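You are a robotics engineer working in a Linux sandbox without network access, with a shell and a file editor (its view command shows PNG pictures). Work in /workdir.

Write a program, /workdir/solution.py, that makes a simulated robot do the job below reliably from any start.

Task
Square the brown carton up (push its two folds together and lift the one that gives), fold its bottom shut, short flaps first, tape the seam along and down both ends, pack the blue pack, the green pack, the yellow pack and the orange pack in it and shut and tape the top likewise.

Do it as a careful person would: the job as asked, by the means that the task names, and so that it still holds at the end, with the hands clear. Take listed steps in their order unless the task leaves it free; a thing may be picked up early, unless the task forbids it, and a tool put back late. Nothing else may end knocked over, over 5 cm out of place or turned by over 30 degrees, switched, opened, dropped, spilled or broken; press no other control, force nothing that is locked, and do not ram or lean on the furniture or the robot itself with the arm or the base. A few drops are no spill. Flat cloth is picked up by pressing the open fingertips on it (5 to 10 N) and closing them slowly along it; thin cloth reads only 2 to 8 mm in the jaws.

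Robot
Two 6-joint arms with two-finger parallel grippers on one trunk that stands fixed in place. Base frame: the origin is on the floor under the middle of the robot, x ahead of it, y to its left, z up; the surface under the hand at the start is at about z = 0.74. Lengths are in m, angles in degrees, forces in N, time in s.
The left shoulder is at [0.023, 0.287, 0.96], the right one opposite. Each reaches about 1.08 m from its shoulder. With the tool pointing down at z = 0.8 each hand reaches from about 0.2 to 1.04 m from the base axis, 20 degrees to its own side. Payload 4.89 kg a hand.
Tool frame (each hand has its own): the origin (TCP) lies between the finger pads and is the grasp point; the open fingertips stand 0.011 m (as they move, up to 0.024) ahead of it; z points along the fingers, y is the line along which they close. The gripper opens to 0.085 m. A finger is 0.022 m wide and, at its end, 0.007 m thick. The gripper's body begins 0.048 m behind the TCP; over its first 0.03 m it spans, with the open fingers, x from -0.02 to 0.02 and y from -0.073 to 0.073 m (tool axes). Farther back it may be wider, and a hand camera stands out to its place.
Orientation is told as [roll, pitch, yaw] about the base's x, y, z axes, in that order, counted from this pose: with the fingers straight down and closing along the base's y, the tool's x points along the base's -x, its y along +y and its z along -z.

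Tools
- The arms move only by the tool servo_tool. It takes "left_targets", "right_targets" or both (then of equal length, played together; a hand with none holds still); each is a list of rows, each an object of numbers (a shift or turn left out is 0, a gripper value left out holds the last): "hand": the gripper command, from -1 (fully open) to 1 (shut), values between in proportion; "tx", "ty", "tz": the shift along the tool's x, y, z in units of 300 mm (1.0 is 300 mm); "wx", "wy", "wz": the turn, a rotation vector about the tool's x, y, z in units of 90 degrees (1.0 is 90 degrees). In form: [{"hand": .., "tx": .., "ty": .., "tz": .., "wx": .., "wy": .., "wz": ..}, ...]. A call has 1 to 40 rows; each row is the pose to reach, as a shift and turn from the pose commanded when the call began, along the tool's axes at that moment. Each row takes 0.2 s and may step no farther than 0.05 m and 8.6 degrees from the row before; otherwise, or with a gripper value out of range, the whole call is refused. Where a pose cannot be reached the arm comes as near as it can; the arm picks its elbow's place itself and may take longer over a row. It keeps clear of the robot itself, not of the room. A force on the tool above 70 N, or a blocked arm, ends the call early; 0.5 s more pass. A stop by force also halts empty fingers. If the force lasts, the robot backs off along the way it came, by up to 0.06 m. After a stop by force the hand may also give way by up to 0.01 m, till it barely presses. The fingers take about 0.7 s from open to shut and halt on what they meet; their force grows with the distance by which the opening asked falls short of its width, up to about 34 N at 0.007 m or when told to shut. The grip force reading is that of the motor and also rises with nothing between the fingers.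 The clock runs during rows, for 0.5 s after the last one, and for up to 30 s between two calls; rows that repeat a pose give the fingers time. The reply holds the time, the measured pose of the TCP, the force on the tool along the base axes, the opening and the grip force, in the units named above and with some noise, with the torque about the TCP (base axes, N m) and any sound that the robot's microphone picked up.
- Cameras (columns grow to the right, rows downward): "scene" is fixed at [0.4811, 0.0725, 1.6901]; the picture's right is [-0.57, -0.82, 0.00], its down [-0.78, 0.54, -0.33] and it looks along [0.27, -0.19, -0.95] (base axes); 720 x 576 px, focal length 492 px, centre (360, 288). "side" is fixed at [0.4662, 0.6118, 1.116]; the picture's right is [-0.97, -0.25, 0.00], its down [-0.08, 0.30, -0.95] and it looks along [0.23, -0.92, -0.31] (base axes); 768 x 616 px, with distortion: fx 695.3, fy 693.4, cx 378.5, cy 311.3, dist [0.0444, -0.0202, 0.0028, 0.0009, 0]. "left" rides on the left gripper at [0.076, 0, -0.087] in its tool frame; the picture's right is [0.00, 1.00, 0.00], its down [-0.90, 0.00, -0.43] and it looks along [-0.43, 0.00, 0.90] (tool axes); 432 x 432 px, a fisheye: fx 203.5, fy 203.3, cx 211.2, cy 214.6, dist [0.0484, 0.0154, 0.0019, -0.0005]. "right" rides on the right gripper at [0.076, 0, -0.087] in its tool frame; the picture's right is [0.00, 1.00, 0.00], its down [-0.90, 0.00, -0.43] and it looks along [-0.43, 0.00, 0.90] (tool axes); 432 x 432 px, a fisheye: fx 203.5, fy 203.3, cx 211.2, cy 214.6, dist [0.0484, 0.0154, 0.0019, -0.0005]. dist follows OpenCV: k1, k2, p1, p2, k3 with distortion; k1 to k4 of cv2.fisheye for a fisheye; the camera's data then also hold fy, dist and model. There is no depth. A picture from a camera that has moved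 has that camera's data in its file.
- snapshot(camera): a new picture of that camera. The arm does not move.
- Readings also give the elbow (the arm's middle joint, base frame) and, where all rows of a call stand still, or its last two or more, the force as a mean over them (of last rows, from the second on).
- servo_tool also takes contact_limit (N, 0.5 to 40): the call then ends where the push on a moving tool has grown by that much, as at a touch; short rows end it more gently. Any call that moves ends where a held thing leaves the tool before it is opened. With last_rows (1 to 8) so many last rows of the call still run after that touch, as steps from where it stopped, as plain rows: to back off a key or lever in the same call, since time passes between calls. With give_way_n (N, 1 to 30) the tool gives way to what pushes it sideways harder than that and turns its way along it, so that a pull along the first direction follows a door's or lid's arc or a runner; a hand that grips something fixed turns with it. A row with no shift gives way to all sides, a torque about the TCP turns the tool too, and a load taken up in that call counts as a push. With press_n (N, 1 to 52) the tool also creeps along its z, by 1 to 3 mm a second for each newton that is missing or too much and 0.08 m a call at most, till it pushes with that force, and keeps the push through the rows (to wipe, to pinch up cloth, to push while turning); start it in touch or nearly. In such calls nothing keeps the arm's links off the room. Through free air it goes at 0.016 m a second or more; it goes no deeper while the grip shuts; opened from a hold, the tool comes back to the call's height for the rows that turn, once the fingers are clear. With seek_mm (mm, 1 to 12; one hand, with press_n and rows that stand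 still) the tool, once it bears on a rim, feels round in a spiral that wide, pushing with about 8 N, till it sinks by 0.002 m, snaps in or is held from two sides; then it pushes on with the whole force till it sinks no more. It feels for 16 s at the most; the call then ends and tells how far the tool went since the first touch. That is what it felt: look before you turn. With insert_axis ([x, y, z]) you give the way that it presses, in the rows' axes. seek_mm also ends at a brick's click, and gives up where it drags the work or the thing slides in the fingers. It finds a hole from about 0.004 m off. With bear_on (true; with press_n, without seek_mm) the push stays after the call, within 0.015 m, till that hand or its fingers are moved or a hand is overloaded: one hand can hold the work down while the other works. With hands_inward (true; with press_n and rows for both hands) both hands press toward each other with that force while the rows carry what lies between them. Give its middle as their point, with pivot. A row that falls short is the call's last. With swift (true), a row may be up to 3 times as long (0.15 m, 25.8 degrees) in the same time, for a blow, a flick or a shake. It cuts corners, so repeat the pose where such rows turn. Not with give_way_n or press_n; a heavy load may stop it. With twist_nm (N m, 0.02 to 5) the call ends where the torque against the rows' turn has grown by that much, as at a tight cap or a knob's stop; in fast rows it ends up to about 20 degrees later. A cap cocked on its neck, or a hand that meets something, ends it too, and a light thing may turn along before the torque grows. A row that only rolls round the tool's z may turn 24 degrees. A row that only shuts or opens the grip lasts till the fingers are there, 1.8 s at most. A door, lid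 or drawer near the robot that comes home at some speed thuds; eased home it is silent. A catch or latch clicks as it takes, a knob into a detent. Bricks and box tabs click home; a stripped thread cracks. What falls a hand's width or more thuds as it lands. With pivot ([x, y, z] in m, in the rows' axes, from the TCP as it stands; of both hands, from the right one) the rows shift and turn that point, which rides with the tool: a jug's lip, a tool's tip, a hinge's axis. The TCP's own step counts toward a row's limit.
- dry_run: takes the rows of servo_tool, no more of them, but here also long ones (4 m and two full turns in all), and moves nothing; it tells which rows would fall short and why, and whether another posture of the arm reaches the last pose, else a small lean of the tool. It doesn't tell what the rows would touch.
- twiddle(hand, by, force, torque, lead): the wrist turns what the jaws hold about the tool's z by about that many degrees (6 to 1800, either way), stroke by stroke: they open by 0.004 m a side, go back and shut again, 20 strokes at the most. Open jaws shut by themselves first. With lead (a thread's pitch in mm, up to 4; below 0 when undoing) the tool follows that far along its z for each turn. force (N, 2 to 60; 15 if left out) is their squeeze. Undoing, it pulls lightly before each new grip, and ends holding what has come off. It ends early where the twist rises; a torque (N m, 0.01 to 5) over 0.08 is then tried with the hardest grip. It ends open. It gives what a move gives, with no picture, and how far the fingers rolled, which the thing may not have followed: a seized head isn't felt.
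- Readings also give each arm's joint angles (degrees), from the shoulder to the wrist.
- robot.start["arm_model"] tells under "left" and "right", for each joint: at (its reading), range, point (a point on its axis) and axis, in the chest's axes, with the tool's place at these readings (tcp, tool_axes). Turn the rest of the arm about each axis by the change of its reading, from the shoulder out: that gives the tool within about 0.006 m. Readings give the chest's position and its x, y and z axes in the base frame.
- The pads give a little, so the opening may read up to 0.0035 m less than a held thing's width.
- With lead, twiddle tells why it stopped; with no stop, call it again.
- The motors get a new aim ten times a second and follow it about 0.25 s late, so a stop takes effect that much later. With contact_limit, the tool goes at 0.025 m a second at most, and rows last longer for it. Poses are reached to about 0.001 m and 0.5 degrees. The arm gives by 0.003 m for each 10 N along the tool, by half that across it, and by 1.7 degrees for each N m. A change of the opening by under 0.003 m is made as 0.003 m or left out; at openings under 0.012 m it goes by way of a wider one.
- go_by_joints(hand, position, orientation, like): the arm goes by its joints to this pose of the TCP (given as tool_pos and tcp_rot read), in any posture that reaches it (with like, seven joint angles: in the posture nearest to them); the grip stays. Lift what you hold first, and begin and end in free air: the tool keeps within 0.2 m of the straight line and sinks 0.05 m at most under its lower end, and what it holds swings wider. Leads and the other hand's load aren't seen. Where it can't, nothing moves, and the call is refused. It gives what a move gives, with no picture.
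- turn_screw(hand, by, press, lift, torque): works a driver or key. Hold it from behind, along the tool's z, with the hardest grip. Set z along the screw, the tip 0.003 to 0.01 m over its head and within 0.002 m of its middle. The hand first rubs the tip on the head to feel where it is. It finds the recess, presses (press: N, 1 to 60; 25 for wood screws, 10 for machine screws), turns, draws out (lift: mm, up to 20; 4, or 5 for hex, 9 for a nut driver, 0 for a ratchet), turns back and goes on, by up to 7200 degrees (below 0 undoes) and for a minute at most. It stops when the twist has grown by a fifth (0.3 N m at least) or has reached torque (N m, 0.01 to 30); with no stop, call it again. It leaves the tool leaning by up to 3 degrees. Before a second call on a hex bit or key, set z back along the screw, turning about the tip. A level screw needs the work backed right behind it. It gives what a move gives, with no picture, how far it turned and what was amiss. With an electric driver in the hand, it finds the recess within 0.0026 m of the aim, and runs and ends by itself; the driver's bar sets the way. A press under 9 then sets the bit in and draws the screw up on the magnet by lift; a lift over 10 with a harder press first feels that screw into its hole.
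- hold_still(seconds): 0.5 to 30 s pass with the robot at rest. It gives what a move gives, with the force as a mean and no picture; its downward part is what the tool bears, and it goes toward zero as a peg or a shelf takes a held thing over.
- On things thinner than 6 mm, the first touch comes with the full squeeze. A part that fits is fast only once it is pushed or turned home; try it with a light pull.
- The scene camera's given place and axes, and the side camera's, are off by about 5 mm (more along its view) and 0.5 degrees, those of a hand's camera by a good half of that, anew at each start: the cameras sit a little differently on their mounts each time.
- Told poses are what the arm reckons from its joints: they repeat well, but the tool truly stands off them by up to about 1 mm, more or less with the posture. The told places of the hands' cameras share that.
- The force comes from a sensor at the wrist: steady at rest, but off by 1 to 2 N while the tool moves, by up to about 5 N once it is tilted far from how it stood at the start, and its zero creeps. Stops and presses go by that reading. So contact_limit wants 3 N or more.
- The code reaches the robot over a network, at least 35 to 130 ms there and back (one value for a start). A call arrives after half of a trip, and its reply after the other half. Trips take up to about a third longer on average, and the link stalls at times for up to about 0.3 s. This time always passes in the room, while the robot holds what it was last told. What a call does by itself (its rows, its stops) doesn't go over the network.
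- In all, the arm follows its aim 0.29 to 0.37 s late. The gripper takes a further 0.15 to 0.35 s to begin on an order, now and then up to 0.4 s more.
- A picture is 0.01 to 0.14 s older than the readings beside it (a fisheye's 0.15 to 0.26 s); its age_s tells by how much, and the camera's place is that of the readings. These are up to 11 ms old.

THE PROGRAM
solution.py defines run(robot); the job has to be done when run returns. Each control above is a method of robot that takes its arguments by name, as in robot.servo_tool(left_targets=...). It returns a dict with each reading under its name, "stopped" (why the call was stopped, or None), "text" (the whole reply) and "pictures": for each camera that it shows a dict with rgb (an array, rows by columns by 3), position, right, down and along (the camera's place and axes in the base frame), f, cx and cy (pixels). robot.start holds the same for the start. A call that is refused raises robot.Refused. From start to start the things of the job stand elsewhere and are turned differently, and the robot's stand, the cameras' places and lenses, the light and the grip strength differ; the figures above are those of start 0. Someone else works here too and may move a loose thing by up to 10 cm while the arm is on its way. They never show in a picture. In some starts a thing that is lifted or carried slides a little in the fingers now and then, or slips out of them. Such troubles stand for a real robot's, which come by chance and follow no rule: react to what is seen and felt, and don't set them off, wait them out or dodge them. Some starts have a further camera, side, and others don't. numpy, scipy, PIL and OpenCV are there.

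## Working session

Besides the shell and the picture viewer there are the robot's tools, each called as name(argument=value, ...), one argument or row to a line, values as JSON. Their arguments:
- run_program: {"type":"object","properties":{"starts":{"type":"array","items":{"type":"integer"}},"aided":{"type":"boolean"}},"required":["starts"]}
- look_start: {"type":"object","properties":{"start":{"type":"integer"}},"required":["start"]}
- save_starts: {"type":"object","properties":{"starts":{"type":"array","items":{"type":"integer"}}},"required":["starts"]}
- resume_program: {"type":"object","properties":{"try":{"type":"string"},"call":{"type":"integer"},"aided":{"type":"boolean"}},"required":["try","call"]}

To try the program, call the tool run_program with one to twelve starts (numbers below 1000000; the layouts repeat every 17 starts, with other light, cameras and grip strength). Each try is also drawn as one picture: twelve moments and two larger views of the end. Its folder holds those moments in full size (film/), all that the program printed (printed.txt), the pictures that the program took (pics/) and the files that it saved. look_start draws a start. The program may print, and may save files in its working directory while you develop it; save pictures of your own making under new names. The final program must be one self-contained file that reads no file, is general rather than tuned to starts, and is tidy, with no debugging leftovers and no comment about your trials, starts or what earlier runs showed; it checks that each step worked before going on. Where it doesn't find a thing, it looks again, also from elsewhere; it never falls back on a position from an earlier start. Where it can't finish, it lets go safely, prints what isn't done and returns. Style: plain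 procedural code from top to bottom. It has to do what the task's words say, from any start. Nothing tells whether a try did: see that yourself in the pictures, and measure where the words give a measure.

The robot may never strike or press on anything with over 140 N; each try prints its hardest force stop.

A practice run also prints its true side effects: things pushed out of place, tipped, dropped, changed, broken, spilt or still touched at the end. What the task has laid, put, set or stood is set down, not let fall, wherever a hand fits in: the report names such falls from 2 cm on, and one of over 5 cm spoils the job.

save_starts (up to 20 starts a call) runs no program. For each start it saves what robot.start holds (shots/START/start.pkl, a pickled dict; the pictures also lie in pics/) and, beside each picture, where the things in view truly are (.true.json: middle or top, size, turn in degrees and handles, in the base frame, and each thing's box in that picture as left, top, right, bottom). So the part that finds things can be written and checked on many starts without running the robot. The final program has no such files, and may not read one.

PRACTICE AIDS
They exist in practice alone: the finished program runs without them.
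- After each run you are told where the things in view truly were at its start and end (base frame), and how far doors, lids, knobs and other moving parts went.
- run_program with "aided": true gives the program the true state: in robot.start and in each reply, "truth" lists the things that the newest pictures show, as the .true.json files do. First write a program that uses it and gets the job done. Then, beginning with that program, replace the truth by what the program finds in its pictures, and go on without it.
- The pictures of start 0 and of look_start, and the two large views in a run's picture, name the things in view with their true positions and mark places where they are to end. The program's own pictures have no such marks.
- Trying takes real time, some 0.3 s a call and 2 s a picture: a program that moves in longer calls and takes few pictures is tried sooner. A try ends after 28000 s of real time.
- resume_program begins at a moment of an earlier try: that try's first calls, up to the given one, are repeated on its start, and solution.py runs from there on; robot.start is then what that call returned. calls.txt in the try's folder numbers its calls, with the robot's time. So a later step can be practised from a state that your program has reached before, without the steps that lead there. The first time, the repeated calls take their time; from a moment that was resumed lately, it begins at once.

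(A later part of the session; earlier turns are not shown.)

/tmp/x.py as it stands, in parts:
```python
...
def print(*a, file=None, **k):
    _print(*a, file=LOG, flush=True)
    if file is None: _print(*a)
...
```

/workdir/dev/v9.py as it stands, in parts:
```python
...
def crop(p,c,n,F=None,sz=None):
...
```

run_program(
  starts=[191,192,193,194,195,196,197,198,199,200,201,202],
)

```text
start 191: the program ran to its end; ended at 1347 s after 628 calls; force stops 0; side effects: none; picture: runs/105_start191/film.png
truly, at the start (base frame, m): blue pack middle [0.705, 0.086, 0.757], turned -6.0 degrees; brown carton inside top [0.812, -0.112, 0.818], turned -84.0 degrees; green pack middle [0.814, 0.116, 0.755], turned -61.0 degrees; yellow pack middle [0.924, 0.195, 0.753], turned -68.0 degrees; orange pack middle [0.722, 0.224, 0.754], turned -47.0 degrees; brown carton back bottom flap middle [0.783, -0.266, 0.751], turned to 0.0 degrees (shut 90.0, open 0.0); brown carton right bottom flap middle [0.79, -0.296, 0.744], turned to -0.0 degrees (shut 90.0, open 0.0); brown carton front bottom flap middle [0.768, -0.117, 0.742], turned to 0.0 degrees (shut 90.0, open 0.0); brown carton left bottom flap middle [0.769, -0.087, 0.748], turned to 0.0 degrees (shut 90.0, open 0.0); brown carton back wall middle [0.869, -0.257, 0.751], turned to 178.0 degrees (shut 90.0, open 0.0); brown carton right wall middle [0.872, -0.288, 0.744], turned to 2.0 degrees (shut 90.0, open 0.0); brown carton left wall middle [0.851, -0.078, 0.748], turned to 2.0 degrees (shut 90.0, open 0.0)
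truly, at the end (base frame, m): brown carton middle [0.821, -0.084, 0.79], turned -45.0 degrees; blue pack middle [0.729, -0.1, 0.764], turned -44.0 degrees; brown carton inside top [0.767, -0.138, 0.748], turned -45.0 degrees; green pack middle [0.802, -0.174, 0.762], turned -44.0 degrees; yellow pack middle [0.801, -0.175, 0.79], turned -45.0 degrees; orange pack middle [0.731, -0.104, 0.795], turned 135.0 degrees
truly, parts that move: brown carton back bottom flap turns from 90 (shut) to 0 (open) degrees: 0 at the start, 0 to 90.5 on the way, 90 at the end; brown carton right bottom flap turns from 90 (shut) to 0 (open) degrees: -0 at the start, -0 to 93.4 on the way, 89.7 at the end; brown carton front bottom flap turns from 90 (shut) to 0 (open) degrees: 0 at the start, 0 to 90.3 on the way, 90 at the end; brown carton left bottom flap turns from 90 (shut) to 0 (open) degrees: 0 at the start, 0 to 93.7 on the way, 89.7 at the end; brown carton back wall turns from 90 (shut) to 0 (open) degrees: 178 at the start, 45 to 178 on the way, 90.6 at the end; brown carton right wall turns from 90 (shut) to 0 (open) degrees: 2 at the start, 2 to 135 on the way, 89.4 at the end; brown carton left wall turns from 90 (shut) to 0 (open) degrees: 2 at the start, 2 to 135 on the way, 89.4 at the end; brown carton back top flap turns from 90 (shut) to 0 (open) degrees: 0 at the start, -0.6 to 90.3 on the way, 90.1 at the end
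Trying to shut and tape its bottom: the tape gun has slipped out of the fingers.
Trying to pack the yellow pack: the yellow pack is not between the fingers.
The carton is packed, shut and taped.

start 192: the program ran to its end; ended at 899 s after 436 calls; force stops 0; side effects: none; picture: runs/105_start192/film.png
truly, at the start (base frame, m): brown carton middle [0.726, -0.178, 0.742], turned -70.0 degrees; blue pack middle [0.934, 0.125, 0.757], turned -163.0 degrees; brown carton inside top [0.686, -0.192, 0.818], turned -70.0 degrees; green pack middle [0.799, 0.041, 0.755], turned -58.0 degrees; yellow pack middle [0.83, 0.149, 0.753], turned 53.0 degrees; orange pack middle [0.681, 0.13, 0.754], turned -102.0 degrees; brown carton back bottom flap middle [0.697, -0.348, 0.751], turned to 0.0 degrees (shut 90.0, open 0.0); brown carton right bottom flap middle [0.711, -0.375, 0.744], turned to -0.0 degrees (shut 90.0, open 0.0); brown carton front bottom flap middle [0.645, -0.208, 0.742], turned to 0.0 degrees (shut 90.0, open 0.0); brown carton left bottom flap middle [0.638, -0.178, 0.748], turned to 0.0 degrees (shut 90.0, open 0.0); brown carton back wall middle [0.778, -0.318, 0.751], turned to 178.0 degrees (shut 90.0, open 0.0); brown carton right wall middle [0.788, -0.347, 0.744], turned to 2.0 degrees (shut 90.0, open 0.0); brown carton left wall middle [0.715, -0.149, 0.748], turned to 2.0 degrees (shut 90.0, open 0.0); brown carton back top flap middle [0.859, -0.288, 0.751], turned to 0.0 degrees (shut 90.0, open 0.0); brown carton right top flap middle [0.865, -0.318, 0.744], turned to -0.0 degrees (shut 90.0, open 0.0); brown carton front top flap middle [0.807, -0.148, 0.742], turned to 0.0 degrees (shut 90.0, open 0.0)
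truly, at the end (base frame, m): brown carton middle [0.77, -0.064, 0.79], turned -45.0 degrees; blue pack middle [0.684, -0.085, 0.764], turned -44.0 degrees; brown carton inside top [0.715, -0.118, 0.748], turned -45.0 degrees; green pack middle [0.754, -0.153, 0.762], turned -44.0 degrees; yellow pack middle [0.757, -0.154, 0.79], turned -44.0 degrees; orange pack middle [0.683, -0.083, 0.795], turned 136.0 degrees
truly, parts that move: brown carton back bottom flap turns from 90 (shut) to 0 (open) degrees: 0 at the start, 0 to 90.4 on the way, 90 at the end; brown carton right bottom flap turns from 90 (shut) to 0 (open) degrees: -0 at the start, -0 to 93.7 on the way, 89.7 at the end; brown carton front bottom flap turns from 90 (shut) to 0 (open) degrees: 0 at the start, 0 to 90.3 on the way, 90 at the end; brown carton left bottom flap turns from 90 (shut) to 0 (open) degrees: 0 at the start, 0 to 93.5 on the way, 89.7 at the end; brown carton back wall turns from 90 (shut) to 0 (open) degrees: 178 at the start, 45 to 178 on the way, 92.4 at the end; brown carton right wall turns from 90 (shut) to 0 (open) degrees: 2 at the start, 2 to 135 on the way, 87.6 at the end; brown carton left wall turns from 90 (shut) to 0 (open) degrees: 2 at the start, 2 to 135 on the way, 87.6 at the end; brown carton back top flap turns from 90 (shut) to 0 (open) degrees: 0 at the start, -1.2 to 90.3 on the way, 90.1 at the end
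The carton is packed, shut and taped.

start 193: the program ran to its end; ended at 985 s after 468 calls; force stops 0; side effects: none; picture: runs/105_start193/film.png
truly, at the start (base frame, m): brown carton middle [0.837, -0.238, 0.742], turned -132.0 degrees; blue pack middle [0.857, -0.03, 0.757], turned 163.0 degrees; brown carton inside top [0.806, -0.21, 0.818], turned -132.0 degrees; green pack middle [0.805, 0.066, 0.755], turned 44.0 degrees; yellow pack middle [0.918, 0.086, 0.753], turned 163.0 degrees; orange pack middle [0.661, 0.107, 0.754], turned 87.0 degrees; brown carton right bottom flap middle [0.655, -0.315, 0.744], turned to -0.0 degrees (shut 90.0, open 0.0); brown carton back bottom flap middle [0.672, -0.291, 0.751], turned to 0.0 degrees (shut 90.0, open 0.0); brown carton back wall middle [0.736, -0.349, 0.751], turned to 178.0 degrees (shut 90.0, open 0.0); brown carton back top flap middle [0.799, -0.407, 0.751], turned to 0.0 degrees (shut 90.0, open 0.0); brown carton front bottom flap middle [0.773, -0.18, 0.742], turned to 0.0 degrees (shut 90.0, open 0.0); brown carton left bottom flap middle [0.796, -0.16, 0.748], turned to 0.0 degrees (shut 90.0, open 0.0); brown carton left wall middle [0.857, -0.216, 0.748], turned to 2.0 degrees (shut 90.0, open 0.0); brown carton front top flap middle [0.901, -0.296, 0.742], turned to 0.0 degrees (shut 90.0, open 0.0); brown carton left top flap middle [0.918, -0.272, 0.748], turned to 0.0 degrees (shut 90.0, open 0.0); red tape gun middle [0.865, -0.608, 0.769], turned 10.0 degrees
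truly, at the end (base frame, m): brown carton middle [0.771, -0.088, 0.79], turned -47.0 degrees; blue pack middle [0.689, -0.101, 0.764], turned -52.0 degrees; brown carton inside top [0.715, -0.14, 0.748], turned -47.0 degrees; green pack middle [0.752, -0.182, 0.77], turned 128.0 degrees; yellow pack middle [0.688, -0.102, 0.794], turned 128.0 degrees; orange pack middle [0.751, -0.182, 0.806], turned 128.0 degrees
truly, parts that move: brown carton right bottom flap turns from 90 (shut) to 0 (open) degrees: -0 at the start, -0 to 93.5 on the way, 89.7 at the end; brown carton back bottom flap turns from 90 (shut) to 0 (open) degrees: 0 at the start, 0 to 90.4 on the way, 90 at the end; brown carton back wall turns from 90 (shut) to 0 (open) degrees: 178 at the start, 45 to 178 on the way, 91.2 at the end; brown carton back top flap turns from 90 (shut) to 0 (open) degrees: 0 at the start, 0 to 90.3 on the way, 90.1 at the end; brown carton front bottom flap turns from 90 (shut) to 0 (open) degrees: 0 at the start, 0 to 90.3 on the way, 90 at the end; brown carton left bottom flap turns from 90 (shut) to 0 (open) degrees: 0 at the start, 0 to 93.2 on the way, 89.7 at the end; brown carton left wall turns from 90 (shut) to 0 (open) degrees: 2 at the start, 2 to 135 on the way, 88.8 at the end; brown carton front top flap turns from 90 (shut) to 0 (open) degrees: 0 at the start, -1.6 to 90.3 on the way, 90.3 at the end
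Trying to pack the green pack: the green pack has slipped out of the fingers.
The carton is packed, shut and taped.

start 194: the program ran to its end; ended at 1290 s after 553 calls; force stops 0; side effects: none; picture: runs/105_start194/film.png
truly, at the start (base frame, m): blue pack middle [0.805, 0.122, 0.757], turned 61.0 degrees; brown carton inside top [0.836, -0.193, 0.818], turned -74.0 degrees; green pack middle [0.864, 0.014, 0.755], turned 45.0 degrees; yellow pack middle [0.916, 0.112, 0.753], turned -76.0 degrees; orange pack middle [1.002, 0.0, 0.754], turned -66.0 degrees; brown carton left bottom flap middle [0.789, -0.175, 0.748], turned to 0.0 degrees (shut 90.0, open 0.0); brown carton front bottom flap middle [0.793, -0.205, 0.742], turned to 0.0 degrees (shut 90.0, open 0.0); brown carton back bottom flap middle [0.834, -0.349, 0.751], turned to 0.0 degrees (shut 90.0, open 0.0); brown carton right bottom flap middle [0.846, -0.377, 0.744], turned to -0.0 degrees (shut 90.0, open 0.0); brown carton left wall middle [0.868, -0.153, 0.748], turned to 2.0 degrees (shut 90.0, open 0.0)
truly, at the end (base frame, m): brown carton middle [0.87, -0.125, 0.79], turned -46.0 degrees; blue pack middle [0.781, -0.144, 0.764], turned 134.0 degrees; brown carton inside top [0.815, -0.178, 0.748], turned -46.0 degrees; green pack middle [0.852, -0.218, 0.762], turned 134.0 degrees; yellow pack middle [0.853, -0.219, 0.79], turned -46.0 degrees; orange pack middle [0.781, -0.143, 0.795], turned 135.0 degrees
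truly, parts that move: brown carton left bottom flap turns from 90 (shut) to 0 (open) degrees: 0 at the start, 0 to 93.4 on the way, 89.7 at the end; brown carton front bottom flap turns from 90 (shut) to 0 (open) degrees: 0 at the start, 0 to 90.3 on the way, 90 at the end; brown carton back bottom flap turns from 90 (shut) to 0 (open) degrees: 0 at the start, 0 to 90.4 on the way, 90 at the end; brown carton right bottom flap turns from 90 (shut) to 0 (open) degrees: -0 at the start, -0 to 94.8 on the way, 89.7 at the end; brown carton left wall turns from 90 (shut) to 0 (open) degrees: 2 at the start, 2 to 135 on the way, 88 at the end; brown carton back wall turns from 90 (shut) to 0 (open) degrees: 178 at the start, 45 to 178 on the way, 92 at the end; brown carton right wall turns from 90 (shut) to 0 (open) degrees: 2 at the start, 2 to 135 on the way, 88 at the end; brown carton back top flap turns from 90 (shut) to 0 (open) degrees: 0 at the start, -0.1 to 90.3 on the way, 90 at the end
Trying to pack the blue pack: the blue pack is not between the fingers.
Trying to pack the yellow pack: the yellow pack has slipped out of the fingers.
The carton is packed, shut and taped.

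start 195: the program ran to its end; ended at 938 s after 432 calls; force stops 0; side effects: none; picture: runs/105_start195/film.png
truly, at the start (base frame, m): brown carton middle [0.712, -0.146, 0.742], turned -68.0 degrees; blue pack middle [0.622, 0.172, 0.757], turned -162.0 degrees; brown carton inside top [0.673, -0.161, 0.818], turned -68.0 degrees; green pack middle [0.869, 0.078, 0.755], turned -129.0 degrees; yellow pack middle [0.765, 0.087, 0.753], turned -147.0 degrees; orange pack middle [0.78, 0.195, 0.754], turned -38.0 degrees; brown carton left bottom flap middle [0.624, -0.149, 0.748], turned to 0.0 degrees (shut 90.0, open 0.0); brown carton front bottom flap middle [0.632, -0.178, 0.742], turned to 0.0 degrees (shut 90.0, open 0.0); brown carton back bottom flap middle [0.688, -0.317, 0.751], turned to 0.0 degrees (shut 90.0, open 0.0); brown carton right bottom flap middle [0.703, -0.343, 0.744], turned to -0.0 degrees (shut 90.0, open 0.0); brown carton left wall middle [0.7, -0.118, 0.748], turned to 2.0 degrees (shut 90.0, open 0.0); brown carton back wall middle [0.768, -0.284, 0.751], turned to 178.0 degrees (shut 90.0, open 0.0); parcel tape roll middle [1.001, 0.15, 0.764], turned 0.0 degrees; brown carton left top flap middle [0.777, -0.087, 0.748], turned to 0.0 degrees (shut 90.0, open 0.0); brown carton right wall middle [0.78, -0.312, 0.744], turned to 2.0 degrees (shut 90.0, open 0.0); brown carton front top flap middle [0.792, -0.113, 0.742], turned to 0.0 degrees (shut 90.0, open 0.0)
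truly, at the end (base frame, m): brown carton middle [0.765, -0.049, 0.79], turned -46.0 degrees; blue pack middle [0.675, -0.067, 0.764], turned -47.0 degrees; brown carton inside top [0.71, -0.102, 0.748], turned -46.0 degrees; green pack middle [0.744, -0.141, 0.762], turned 134.0 degrees; yellow pack middle [0.744, -0.14, 0.79], turned -46.0 degrees; orange pack middle [0.675, -0.068, 0.795], turned 133.0 degrees
truly, parts that move: brown carton left bottom flap turns from 90 (shut) to 0 (open) degrees: 0 at the start, 0 to 92.5 on the way, 89.7 at the end; brown carton front bottom flap turns from 90 (shut) to 0 (open) degrees: 0 at the start, 0 to 90.3 on the way, 90 at the end; brown carton back bottom flap turns from 90 (shut) to 0 (open) degrees: 0 at the start, 0 to 90.4 on the way, 90 at the end; brown carton right bottom flap turns from 90 (shut) to 0 (open) degrees: -0 at the start, -0 to 92.6 on the way, 89.7 at the end; brown carton left wall turns from 90 (shut) to 0 (open) degrees: 2 at the start, 2 to 135 on the way, 89.7 at the end; brown carton back wall turns from 90 (shut) to 0 (open) degrees: 178 at the start, 45 to 178 on the way, 90.3 at the end; brown carton left top flap turns from 90 (shut) to 0 (open) degrees: 0 at the start, 0 to 91.1 on the way, 90 at the end; brown carton right wall turns from 90 (shut) to 0 (open) degrees: 2 at the start, 2 to 135 on the way, 89.7 at the end
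The carton is packed, shut and taped.

start 196: the program ran to its end; ended at 977 s after 452 calls; force stops 0; side effects: none; picture: runs/105_start196/film.png
truly, at the start (base frame, m): brown carton middle [0.647, -0.168, 0.742], turned -80.0 degrees; blue pack middle [0.625, 0.077, 0.757], turned 120.0 degrees; brown carton inside top [0.605, -0.176, 0.818], turned -80.0 degrees; green pack middle [0.582, 0.184, 0.755], turned 174.0 degrees; yellow pack middle [0.744, 0.021, 0.753], turned 37.0 degrees; orange pack middle [0.813, 0.204, 0.754], turned 68.0 degrees; brown carton back wall middle [0.672, -0.316, 0.751], turned to 178.0 degrees (shut 90.0, open 0.0); brown carton back bottom flap middle [0.587, -0.331, 0.751], turned to 0.0 degrees (shut 90.0, open 0.0); brown carton right bottom flap middle [0.596, -0.36, 0.744], turned to -0.0 degrees (shut 90.0, open 0.0); brown carton back top flap middle [0.757, -0.301, 0.751], turned to 0.0 degrees (shut 90.0, open 0.0); red tape gun middle [0.703, -0.503, 0.769], turned 27.0 degrees; brown carton front bottom flap middle [0.561, -0.183, 0.742], turned to 0.0 degrees (shut 90.0, open 0.0); brown carton left wall middle [0.641, -0.139, 0.748], turned to 2.0 degrees (shut 90.0, open 0.0); brown carton front top flap middle [0.732, -0.153, 0.742], turned to 0.0 degrees (shut 90.0, open 0.0); brown carton left bottom flap middle [0.56, -0.153, 0.748], turned to 0.0 degrees (shut 90.0, open 0.0); brown carton left top flap middle [0.723, -0.124, 0.748], turned to 0.0 degrees (shut 90.0, open 0.0)
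truly, at the end (base frame, m): brown carton middle [0.766, -0.13, 0.79], turned -46.0 degrees; blue pack middle [0.675, -0.145, 0.764], turned 135.0 degrees; brown carton inside top [0.711, -0.183, 0.748], turned -46.0 degrees; green pack middle [0.751, -0.22, 0.762], turned 136.0 degrees; yellow pack middle [0.75, -0.22, 0.79], turned 135.0 degrees; orange pack middle [0.678, -0.148, 0.795], turned -45.0 degrees
truly, parts that move: brown carton back wall turns from 90 (shut) to 0 (open) degrees: 178 at the start, 45 to 178 on the way, 91.5 at the end; brown carton back bottom flap turns from 90 (shut) to 0 (open) degrees: 0 at the start, 0 to 90.4 on the way, 90 at the end; brown carton right bottom flap turns from 90 (shut) to 0 (open) degrees: -0 at the start, -0 to 93.4 on the way, 89.7 at the end; brown carton back top flap turns from 90 (shut) to 0 (open) degrees: 0 at the start, -0.5 to 90.3 on the way, 90 at the end; brown carton front bottom flap turns from 90 (shut) to 0 (open) degrees: 0 at the start, 0 to 90.3 on the way, 90 at the end; brown carton left wall turns from 90 (shut) to 0 (open) degrees: 2 at the start, 2 to 135 on the way, 88.5 at the end; brown carton front top flap turns from 90 (shut) to 0 (open) degrees: 0 at the start, -0.1 to 90.4 on the way, 90.2 at the end; brown carton left bottom flap turns from 90 (shut) to 0 (open) degrees: 0 at the start, 0 to 93.3 on the way, 89.7 at the end
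The carton is packed, shut and taped.

start 197: the program ran to its end; ended at 1045 s after 488 calls; force stops 0; side effects: none; picture: runs/105_start197/film.png
truly, at the start (base frame, m): brown carton middle [0.827, -0.314, 0.742], turned -66.0 degrees; blue pack middle [0.8, -0.103, 0.757], turned -9.0 degrees; brown carton inside top [0.788, -0.331, 0.818], turned -66.0 degrees; green pack middle [0.933, -0.106, 0.755], turned -156.0 degrees; yellow pack middle [0.885, 0.009, 0.753], turned 160.0 degrees; orange pack middle [0.776, -0.011, 0.754], turned 52.0 degrees; brown carton left bottom flap middle [0.739, -0.32, 0.748], turned to 0.0 degrees (shut 90.0, open 0.0); brown carton front bottom flap middle [0.748, -0.349, 0.742], turned to 0.0 degrees (shut 90.0, open 0.0); brown carton back bottom flap middle [0.808, -0.486, 0.751], turned to 0.0 degrees (shut 90.0, open 0.0); brown carton left wall middle [0.814, -0.286, 0.748], turned to 2.0 degrees (shut 90.0, open 0.0); brown carton right bottom flap middle [0.824, -0.512, 0.744], turned to -0.0 degrees (shut 90.0, open 0.0)
truly, at the end (base frame, m): brown carton middle [0.868, -0.254, 0.79], turned -47.0 degrees; blue pack middle [0.777, -0.272, 0.764], turned 132.0 degrees; brown carton inside top [0.812, -0.307, 0.748], turned -47.0 degrees; green pack middle [0.848, -0.342, 0.762], turned 132.0 degrees; yellow pack middle [0.848, -0.343, 0.79], turned 132.0 degrees; orange pack middle [0.774, -0.269, 0.795], turned -48.0 degrees
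truly, parts that move: brown carton left bottom flap turns from 90 (shut) to 0 (open) degrees: 0 at the start, 0 to 93.7 on the way, 89.7 at the end; brown carton front bottom flap turns from 90 (shut) to 0 (open) degrees: 0 at the start, 0 to 90.3 on the way, 90 at the end; brown carton back bottom flap turns from 90 (shut) to 0 (open) degrees: 0 at the start, 0 to 90.4 on the way, 90 at the end; brown carton left wall turns from 90 (shut) to 0 (open) degrees: 2 at the start, 2 to 135 on the way, 88.9 at the end; brown carton right bottom flap turns from 90 (shut) to 0 (open) degrees: -0 at the start, -0 to 94.1 on the way, 89.7 at the end; brown carton left top flap turns from 90 (shut) to 0 (open) degrees: 0 at the start, 0 to 90 on the way, 89.9 at the end; brown carton front top flap turns from 90 (shut) to 0 (open) degrees: 0 at the start, 0 to 90.3 on the way, 90.2 at the end; brown carton back wall turns from 90 (shut) to 0 (open) degrees: 178 at the start, 45 to 178 on the way, 91.1 at the end
The carton is packed, shut and taped.

start 198: the program ran to its end; ended at 888 s after 430 calls; force stops 0; side effects: none; picture: runs/105_start198/film.png
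truly, at the start (base frame, m): blue pack middle [0.629, -0.029, 0.757], turned -148.0 degrees; brown carton inside top [0.728, -0.202, 0.818], turned -101.0 degrees; green pack middle [0.636, 0.111, 0.755], turned -91.0 degrees; yellow pack middle [0.835, 0.087, 0.753], turned -82.0 degrees; orange pack middle [0.77, -0.042, 0.754], turned -166.0 degrees; brown carton back bottom flap middle [0.656, -0.341, 0.751], turned to 0.0 degrees (shut 90.0, open 0.0); brown carton right bottom flap middle [0.654, -0.372, 0.744], turned to -0.0 degrees (shut 90.0, open 0.0); brown carton back wall middle [0.741, -0.357, 0.751], turned to 178.0 degrees (shut 90.0, open 0.0); brown carton right wall middle [0.735, -0.387, 0.744], turned to 2.0 degrees (shut 90.0, open 0.0); brown carton front bottom flap middle [0.684, -0.194, 0.742], turned to 0.0 degrees (shut 90.0, open 0.0); brown carton left bottom flap middle [0.694, -0.165, 0.748], turned to 0.0 degrees (shut 90.0, open 0.0); brown carton back top flap middle [0.826, -0.374, 0.751], turned to 0.0 degrees (shut 90.0, open 0.0); brown carton right top flap middle [0.816, -0.403, 0.744], turned to -0.0 degrees (shut 90.0, open 0.0); brown carton left wall middle [0.775, -0.181, 0.748], turned to 2.0 degrees (shut 90.0, open 0.0); brown carton front top flap middle [0.854, -0.226, 0.742], turned to 0.0 degrees (shut 90.0, open 0.0); brown carton left top flap middle [0.856, -0.196, 0.748], turned to 0.0 degrees (shut 90.0, open 0.0)
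truly, at the end (base frame, m): brown carton middle [0.765, -0.185, 0.79], turned -46.0 degrees; blue pack middle [0.676, -0.202, 0.764], turned -47.0 degrees; brown carton inside top [0.709, -0.239, 0.748], turned -46.0 degrees; green pack middle [0.744, -0.278, 0.762], turned 133.0 degrees; yellow pack middle [0.746, -0.278, 0.79], turned 133.0 degrees; orange pack middle [0.675, -0.201, 0.795], turned -47.0 degrees
truly, parts that move: brown carton back bottom flap turns from 90 (shut) to 0 (open) degrees: 0 at the start, 0 to 90.5 on the way, 90 at the end; brown carton right bottom flap turns from 90 (shut) to 0 (open) degrees: -0 at the start, -0 to 95.2 on the way, 89.7 at the end; brown carton back wall turns from 90 (shut) to 0 (open) degrees: 178 at the start, 45 to 178 on the way, 91.5 at the end; brown carton right wall turns from 90 (shut) to 0 (open) degrees: 2 at the start, 2 to 135 on the way, 88.5 at the end; brown carton front bottom flap turns from 90 (shut) to 0 (open) degrees: 0 at the start, 0 to 90.3 on the way, 90 at the end; brown carton left bottom flap turns from 90 (shut) to 0 (open) degrees: 0 at the start, 0 to 93.8 on the way, 89.7 at the end; brown carton back top flap turns from 90 (shut) to 0 (open) degrees: 0 at the start, -1.2 to 90.3 on the way, 90.1 at the end; brown carton right top flap turns from 90 (shut) to 0 (open) degrees: -0 at the start, -0 to 91.4 on the way, 89.9 at the end
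The carton is packed, shut and taped.

start 199: the program ran to its end; ended at 916 s after 429 calls; force stops 0; side effects: none; picture: runs/105_start199/film.png
truly, at the start (base frame, m): brown carton middle [0.741, -0.242, 0.742], turned -88.0 degrees; blue pack middle [0.645, -0.05, 0.757], turned 126.0 degrees; brown carton inside top [0.699, -0.243, 0.818], turned -88.0 degrees; green pack middle [0.749, -0.062, 0.755], turned 92.0 degrees; yellow pack middle [0.87, -0.078, 0.753], turned -127.0 degrees; orange pack middle [0.8, 0.068, 0.754], turned -160.0 degrees; brown carton back bottom flap middle [0.66, -0.394, 0.751], turned to 0.0 degrees (shut 90.0, open 0.0); brown carton right bottom flap middle [0.664, -0.424, 0.744], turned to -0.0 degrees (shut 90.0, open 0.0); brown carton back wall middle [0.746, -0.391, 0.751], turned to 178.0 degrees (shut 90.0, open 0.0); red tape gun middle [0.77, -0.635, 0.769], turned -7.0 degrees; brown carton front bottom flap middle [0.654, -0.245, 0.742], turned to 0.0 degrees (shut 90.0, open 0.0); brown carton back top flap middle [0.832, -0.389, 0.751], turned to 0.0 degrees (shut 90.0, open 0.0); brown carton left bottom flap middle [0.657, -0.214, 0.748], turned to 0.0 degrees (shut 90.0, open 0.0); brown carton left wall middle [0.74, -0.212, 0.748], turned to 2.0 degrees (shut 90.0, open 0.0)
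truly, at the end (base frame, m): brown carton middle [0.763, -0.212, 0.79], turned -46.0 degrees; blue pack middle [0.673, -0.232, 0.764], turned -45.0 degrees; brown carton inside top [0.708, -0.266, 0.748], turned -46.0 degrees; green pack middle [0.743, -0.304, 0.762], turned 134.0 degrees; yellow pack middle [0.742, -0.303, 0.79], turned 135.0 degrees; orange pack middle [0.673, -0.233, 0.795], turned -45.0 degrees; brown carton back top flap middle [0.685, -0.298, 0.838], turned to 90.1 degrees (shut 90.0, open 0.0); brown carton back wall middle [0.658, -0.324, 0.79], turned to 92.5 degrees (shut 90.0, open 0.0)
truly, parts that move: brown carton back bottom flap turns from 90 (shut) to 0 (open) degrees: 0 at the start, 0 to 90.4 on the way, 90 at the end; brown carton right bottom flap turns from 90 (shut) to 0 (open) degrees: -0 at the start, -0 to 93.7 on the way, 89.7 at the end; brown carton back wall turns from 90 (shut) to 0 (open) degrees: 178 at the start, 45 to 178 on the way, 92.5 at the end; brown carton front bottom flap turns from 90 (shut) to 0 (open) degrees: 0 at the start, 0 to 90.3 on the way, 90 at the end; brown carton back top flap turns from 90 (shut) to 0 (open) degrees: 0 at the start, -1.6 to 90.3 on the way, 90.1 at the end; brown carton left bottom flap turns from 90 (shut) to 0 (open) degrees: 0 at the start, 0 to 92.9 on the way, 89.7 at the end; brown carton left wall turns from 90 (shut) to 0 (open) degrees: 2 at the start, 2 to 135 on the way, 87.5 at the end; brown carton front top flap turns from 90 (shut) to 0 (open) degrees: 0 at the start, 0 to 90.4 on the way, 90.3 at the end
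The carton is packed, shut and taped.

start 200: the program ran to its end; ended at 935 s after 444 calls; force stops 0; side effects: none; picture: runs/105_start200/film.png
truly, at the start (base frame, m): brown carton middle [0.726, -0.105, 0.742], turned -90.0 degrees; blue pack middle [0.626, 0.149, 0.757], turned -49.0 degrees; brown carton inside top [0.684, -0.105, 0.818], turned -90.0 degrees; green pack middle [0.889, 0.072, 0.755], turned -158.0 degrees; yellow pack middle [0.805, 0.134, 0.753], turned 123.0 degrees; orange pack middle [0.726, 0.104, 0.754], turned 85.0 degrees; brown carton right bottom flap middle [0.644, -0.285, 0.744], turned to -0.0 degrees (shut 90.0, open 0.0); brown carton back bottom flap middle [0.64, -0.255, 0.751], turned to 0.0 degrees (shut 90.0, open 0.0); red tape gun middle [0.76, -0.486, 0.769], turned 10.0 degrees; brown carton back wall middle [0.726, -0.255, 0.751], turned to 178.0 degrees (shut 90.0, open 0.0); brown carton back top flap middle [0.812, -0.255, 0.751], turned to 0.0 degrees (shut 90.0, open 0.0); brown carton front bottom flap middle [0.64, -0.105, 0.742], turned to 0.0 degrees (shut 90.0, open 0.0); brown carton left bottom flap middle [0.644, -0.075, 0.748], turned to 0.0 degrees (shut 90.0, open 0.0); brown carton left wall middle [0.726, -0.075, 0.748], turned to 2.0 degrees (shut 90.0, open 0.0); brown carton front top flap middle [0.812, -0.105, 0.742], turned to 0.0 degrees (shut 90.0, open 0.0); brown carton left top flap middle [0.808, -0.075, 0.748], turned to 0.0 degrees (shut 90.0, open 0.0)
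truly, at the end (base frame, m): brown carton middle [0.765, -0.065, 0.79], turned -45.0 degrees; blue pack middle [0.68, -0.086, 0.764], turned 135.0 degrees; brown carton inside top [0.71, -0.119, 0.748], turned -45.0 degrees; green pack middle [0.749, -0.157, 0.762], turned 135.0 degrees; yellow pack middle [0.748, -0.156, 0.79], turned 135.0 degrees; orange pack middle [0.679, -0.086, 0.795], turned -46.0 degrees
truly, parts that move: brown carton right bottom flap turns from 90 (shut) to 0 (open) degrees: -0 at the start, -0 to 93.5 on the way, 89.7 at the end; brown carton back bottom flap turns from 90 (shut) to 0 (open) degrees: 0 at the start, 0 to 90.4 on the way, 90 at the end; brown carton back wall turns from 90 (shut) to 0 (open) degrees: 178 at the start, 45 to 178 on the way, 91 at the end; brown carton back top flap turns from 90 (shut) to 0 (open) degrees: 0 at the start, 0 to 90.3 on the way, 90.1 at the end; brown carton front bottom flap turns from 90 (shut) to 0 (open) degrees: 0 at the start, 0 to 90.3 on the way, 90 at the end; brown carton left bottom flap turns from 90 (shut) to 0 (open) degrees: 0 at the start, 0 to 92.9 on the way, 89.7 at the end; brown carton left wall turns from 90 (shut) to 0 (open) degrees: 2 at the start, 2 to 135 on the way, 89 at the end; brown carton front top flap turns from 90 (shut) to 0 (open) degrees: 0 at the start, 0 to 90.4 on the way, 90.3 at the end
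The carton is packed, shut and taped.

start 201: the program ran to its end; ended at 906 s after 425 calls; force stops 0; side effects: none; picture: runs/105_start201/film.png
truly, at the start (base frame, m): brown carton middle [0.733, -0.145, 0.742], turned -71.0 degrees; blue pack middle [0.748, 0.202, 0.757], turned -4.0 degrees; brown carton inside top [0.693, -0.158, 0.818], turned -71.0 degrees; green pack middle [0.728, 0.121, 0.755], turned -163.0 degrees; yellow pack middle [0.925, 0.141, 0.753], turned 13.0 degrees; orange pack middle [0.645, 0.196, 0.754], turned -100.0 degrees; brown carton back bottom flap middle [0.7, -0.315, 0.751], turned to 0.0 degrees (shut 90.0, open 0.0); brown carton front bottom flap middle [0.652, -0.173, 0.742], turned to 0.0 degrees (shut 90.0, open 0.0); brown carton left bottom flap middle [0.646, -0.143, 0.748], turned to 0.0 degrees (shut 90.0, open 0.0); brown carton right bottom flap middle [0.714, -0.342, 0.744], turned to -0.0 degrees (shut 90.0, open 0.0); brown carton back wall middle [0.782, -0.287, 0.751], turned to 178.0 degrees (shut 90.0, open 0.0); brown carton left wall middle [0.724, -0.116, 0.748], turned to 2.0 degrees (shut 90.0, open 0.0); brown carton right wall middle [0.792, -0.315, 0.744], turned to 2.0 degrees (shut 90.0, open 0.0); brown carton back top flap middle [0.863, -0.259, 0.751], turned to 0.0 degrees (shut 90.0, open 0.0); brown carton left top flap middle [0.802, -0.09, 0.748], turned to 0.0 degrees (shut 90.0, open 0.0); brown carton front top flap middle [0.815, -0.117, 0.742], turned to 0.0 degrees (shut 90.0, open 0.0)
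truly, at the end (base frame, m): brown carton middle [0.772, -0.044, 0.79], turned -45.0 degrees; blue pack middle [0.686, -0.062, 0.764], turned 133.0 degrees; brown carton inside top [0.718, -0.098, 0.748], turned -45.0 degrees; green pack middle [0.75, -0.134, 0.762], turned -47.0 degrees; yellow pack middle [0.755, -0.136, 0.79], turned -47.0 degrees; orange pack middle [0.686, -0.062, 0.795], turned 133.0 degrees
truly, parts that move: brown carton back bottom flap turns from 90 (shut) to 0 (open) degrees: 0 at the start, 0 to 90.5 on the way, 90 at the end; brown carton front bottom flap turns from 90 (shut) to 0 (open) degrees: 0 at the start, 0 to 90.3 on the way, 90 at the end; brown carton left bottom flap turns from 90 (shut) to 0 (open) degrees: 0 at the start, 0 to 93.9 on the way, 89.7 at the end; brown carton right bottom flap turns from 90 (shut) to 0 (open) degrees: -0 at the start, -0 to 94.3 on the way, 89.7 at the end; brown carton back wall turns from 90 (shut) to 0 (open) degrees: 178 at the start, 45 to 178 on the way, 91.4 at the end; brown carton left wall turns from 90 (shut) to 0 (open) degrees: 2 at the start, 2 to 135 on the way, 88.6 at the end; brown carton right wall turns from 90 (shut) to 0 (open) degrees: 2 at the start, 2 to 135 on the way, 88.6 at the end; brown carton back top flap turns from 90 (shut) to 0 (open) degrees: 0 at the start, -0.4 to 90.3 on the way, 90.1 at the end
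The carton is packed, shut and taped.

start 202: the program ran to its end; ended at 975 s after 452 calls; force stops 0; side effects: none; picture: runs/105_start202/film.png
truly, at the start (base frame, m): brown carton middle [0.818, -0.166, 0.742], turned -67.0 degrees; blue pack middle [0.779, 0.026, 0.757], turned 110.0 degrees; brown carton inside top [0.78, -0.182, 0.818], turned -67.0 degrees; green pack middle [0.67, 0.143, 0.755], turned -121.0 degrees; yellow pack middle [0.682, -0.021, 0.753], turned -111.0 degrees; orange pack middle [0.838, 0.146, 0.754], turned 162.0 degrees; brown carton front bottom flap middle [0.739, -0.199, 0.742], turned to 0.0 degrees (shut 90.0, open 0.0); brown carton left bottom flap middle [0.731, -0.169, 0.748], turned to 0.0 degrees (shut 90.0, open 0.0); brown carton back bottom flap middle [0.796, -0.337, 0.751], turned to 0.0 degrees (shut 90.0, open 0.0); brown carton right bottom flap middle [0.812, -0.363, 0.744], turned to -0.0 degrees (shut 90.0, open 0.0); brown carton left wall middle [0.807, -0.138, 0.748], turned to 2.0 degrees (shut 90.0, open 0.0); brown carton back wall middle [0.876, -0.304, 0.751], turned to 178.0 degrees (shut 90.0, open 0.0); brown carton right wall middle [0.888, -0.332, 0.744], turned to 2.0 degrees (shut 90.0, open 0.0); red tape gun middle [0.83, -0.553, 0.769], turned 21.0 degrees; brown carton left top flap middle [0.883, -0.106, 0.748], turned to 0.0 degrees (shut 90.0, open 0.0); brown carton front top flap middle [0.898, -0.132, 0.742], turned to 0.0 degrees (shut 90.0, open 0.0)
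truly, at the end (base frame, m): brown carton middle [0.771, -0.181, 0.79], turned -45.0 degrees; blue pack middle [0.681, -0.202, 0.764], turned 135.0 degrees; brown carton inside top [0.717, -0.236, 0.748], turned -45.0 degrees; green pack middle [0.754, -0.271, 0.762], turned 135.0 degrees; yellow pack middle [0.755, -0.272, 0.79], turned -44.0 degrees; orange pack middle [0.682, -0.203, 0.795], turned -45.0 degrees
truly, parts that move: brown carton front bottom flap turns from 90 (shut) to 0 (open) degrees: 0 at the start, 0 to 90.3 on the way, 90 at the end; brown carton left bottom flap turns from 90 (shut) to 0 (open) degrees: 0 at the start, 0 to 93.6 on the way, 89.7 at the end; brown carton back bottom flap turns from 90 (shut) to 0 (open) degrees: 0 at the start, 0 to 90.4 on the way, 90 at the end; brown carton right bottom flap turns from 90 (shut) to 0 (open) degrees: -0 at the start, -0 to 93.7 on the way, 89.7 at the end; brown carton left wall turns from 90 (shut) to 0 (open) degrees: 2 at the start, 2 to 135 on the way, 88.4 at the end; brown carton back wall turns from 90 (shut) to 0 (open) degrees: 178 at the start, 45 to 178 on the way, 91.6 at the end; brown carton right wall turns from 90 (shut) to 0 (open) degrees: 2 at the start, 2 to 135 on the way, 88.4 at the end; brown carton left top flap turns from 90 (shut) to 0 (open) degrees: 0 at the start, 0 to 90 on the way, 90 at the end
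The carton is packed, shut and taped.
```

```bash
cd /workdir && cmp solution.py dev/final_105.py && echo same && python3 dev/ends2.py 105 && python3 -c "
from PIL import Image
im=Image.open('/tmp/a.png'); print(im.size)
w,h=im.size
for i in range(3):
    im.crop((0,i*h//3,w,(i+1)*h//3)).save(f'/tmp/a{i}.png')
"; cat dev/ends2.py; wc solution.py
```

```text
same
/workdir/runs/105_start191 ['341_right.png', '344_left.png', '681_right.png', '684_left.png']
/workdir/runs/105_start192 ['217_right.png', '221_left.png', '484_right.png', '487_left.png']
/workdir/runs/105_start193 ['208_right.png', '212_left.png', '515_right.png', '518_left.png']
/workdir/runs/105_start194 ['226_right.png', '229_left.png', '606_right.png', '609_left.png']
/workdir/runs/105_start195 ['218_right.png', '221_left.png', '480_right.png', '483_left.png']
/workdir/runs/105_start196 ['223_right.png', '227_left.png', '503_right.png', '506_left.png']
/workdir/runs/105_start197 ['242_right.png', '245_left.png', '539_right.png', '542_left.png']
/workdir/runs/105_start198 ['206_right.png', '210_left.png', '477_right.png', '480_left.png']
/workdir/runs/105_start199 ['214_right.png', '218_left.png', '477_right.png', '481_left.png']
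/workdir/runs/105_start200 ['226_right.png', '229_left.png', '493_right.png', '496_left.png']
/workdir/runs/105_start201 ['206_right.png', '210_left.png', '472_right.png', '475_left.png']
/workdir/runs/105_start202 ['218_right.png', '221_left.png', '501_right.png', '504_left.png']
(1200, 3120)
"""ends2.py RUNPREFIX : the four tape-check pictures of each start (final builds), one row a start -> /tmp/a.png"""
import sys,glob,cv2,numpy as np
rows=[]
for d in sorted(sum((glob.glob('/workdir/runs/%s*'%a) for a in sys.argv[1:]),[])):
    P=[f for f in glob.glob(d+'/pics/*.png') if not f.split('/')[-1].startswith('000')]
    P.sort(key=lambda f:int(f.split('/')[-1].split('_')[0]))
    L=[i for i,f in enumerate(P) if 'left' in f and i>20 and all('right' in g for g in P[i-18:i])]
    if not L: continue
    F=[P[i+k] for i in (L[0],L[-1]) for k in (-1,0)]
    ims=[cv2.imread(f)[70:330,70:370] for f in F]
    r=np.hstack(ims).copy(); cv2.putText(r,d.split('/')[-1],(4,16),0,.55,(0,255,0),2); rows.append(r); print(d,[f.split('/')[-1] for f in F])
cv2.imwrite('/tmp/a.png',np.vstack(rows))
 1679 10097 79797 solution.py
```

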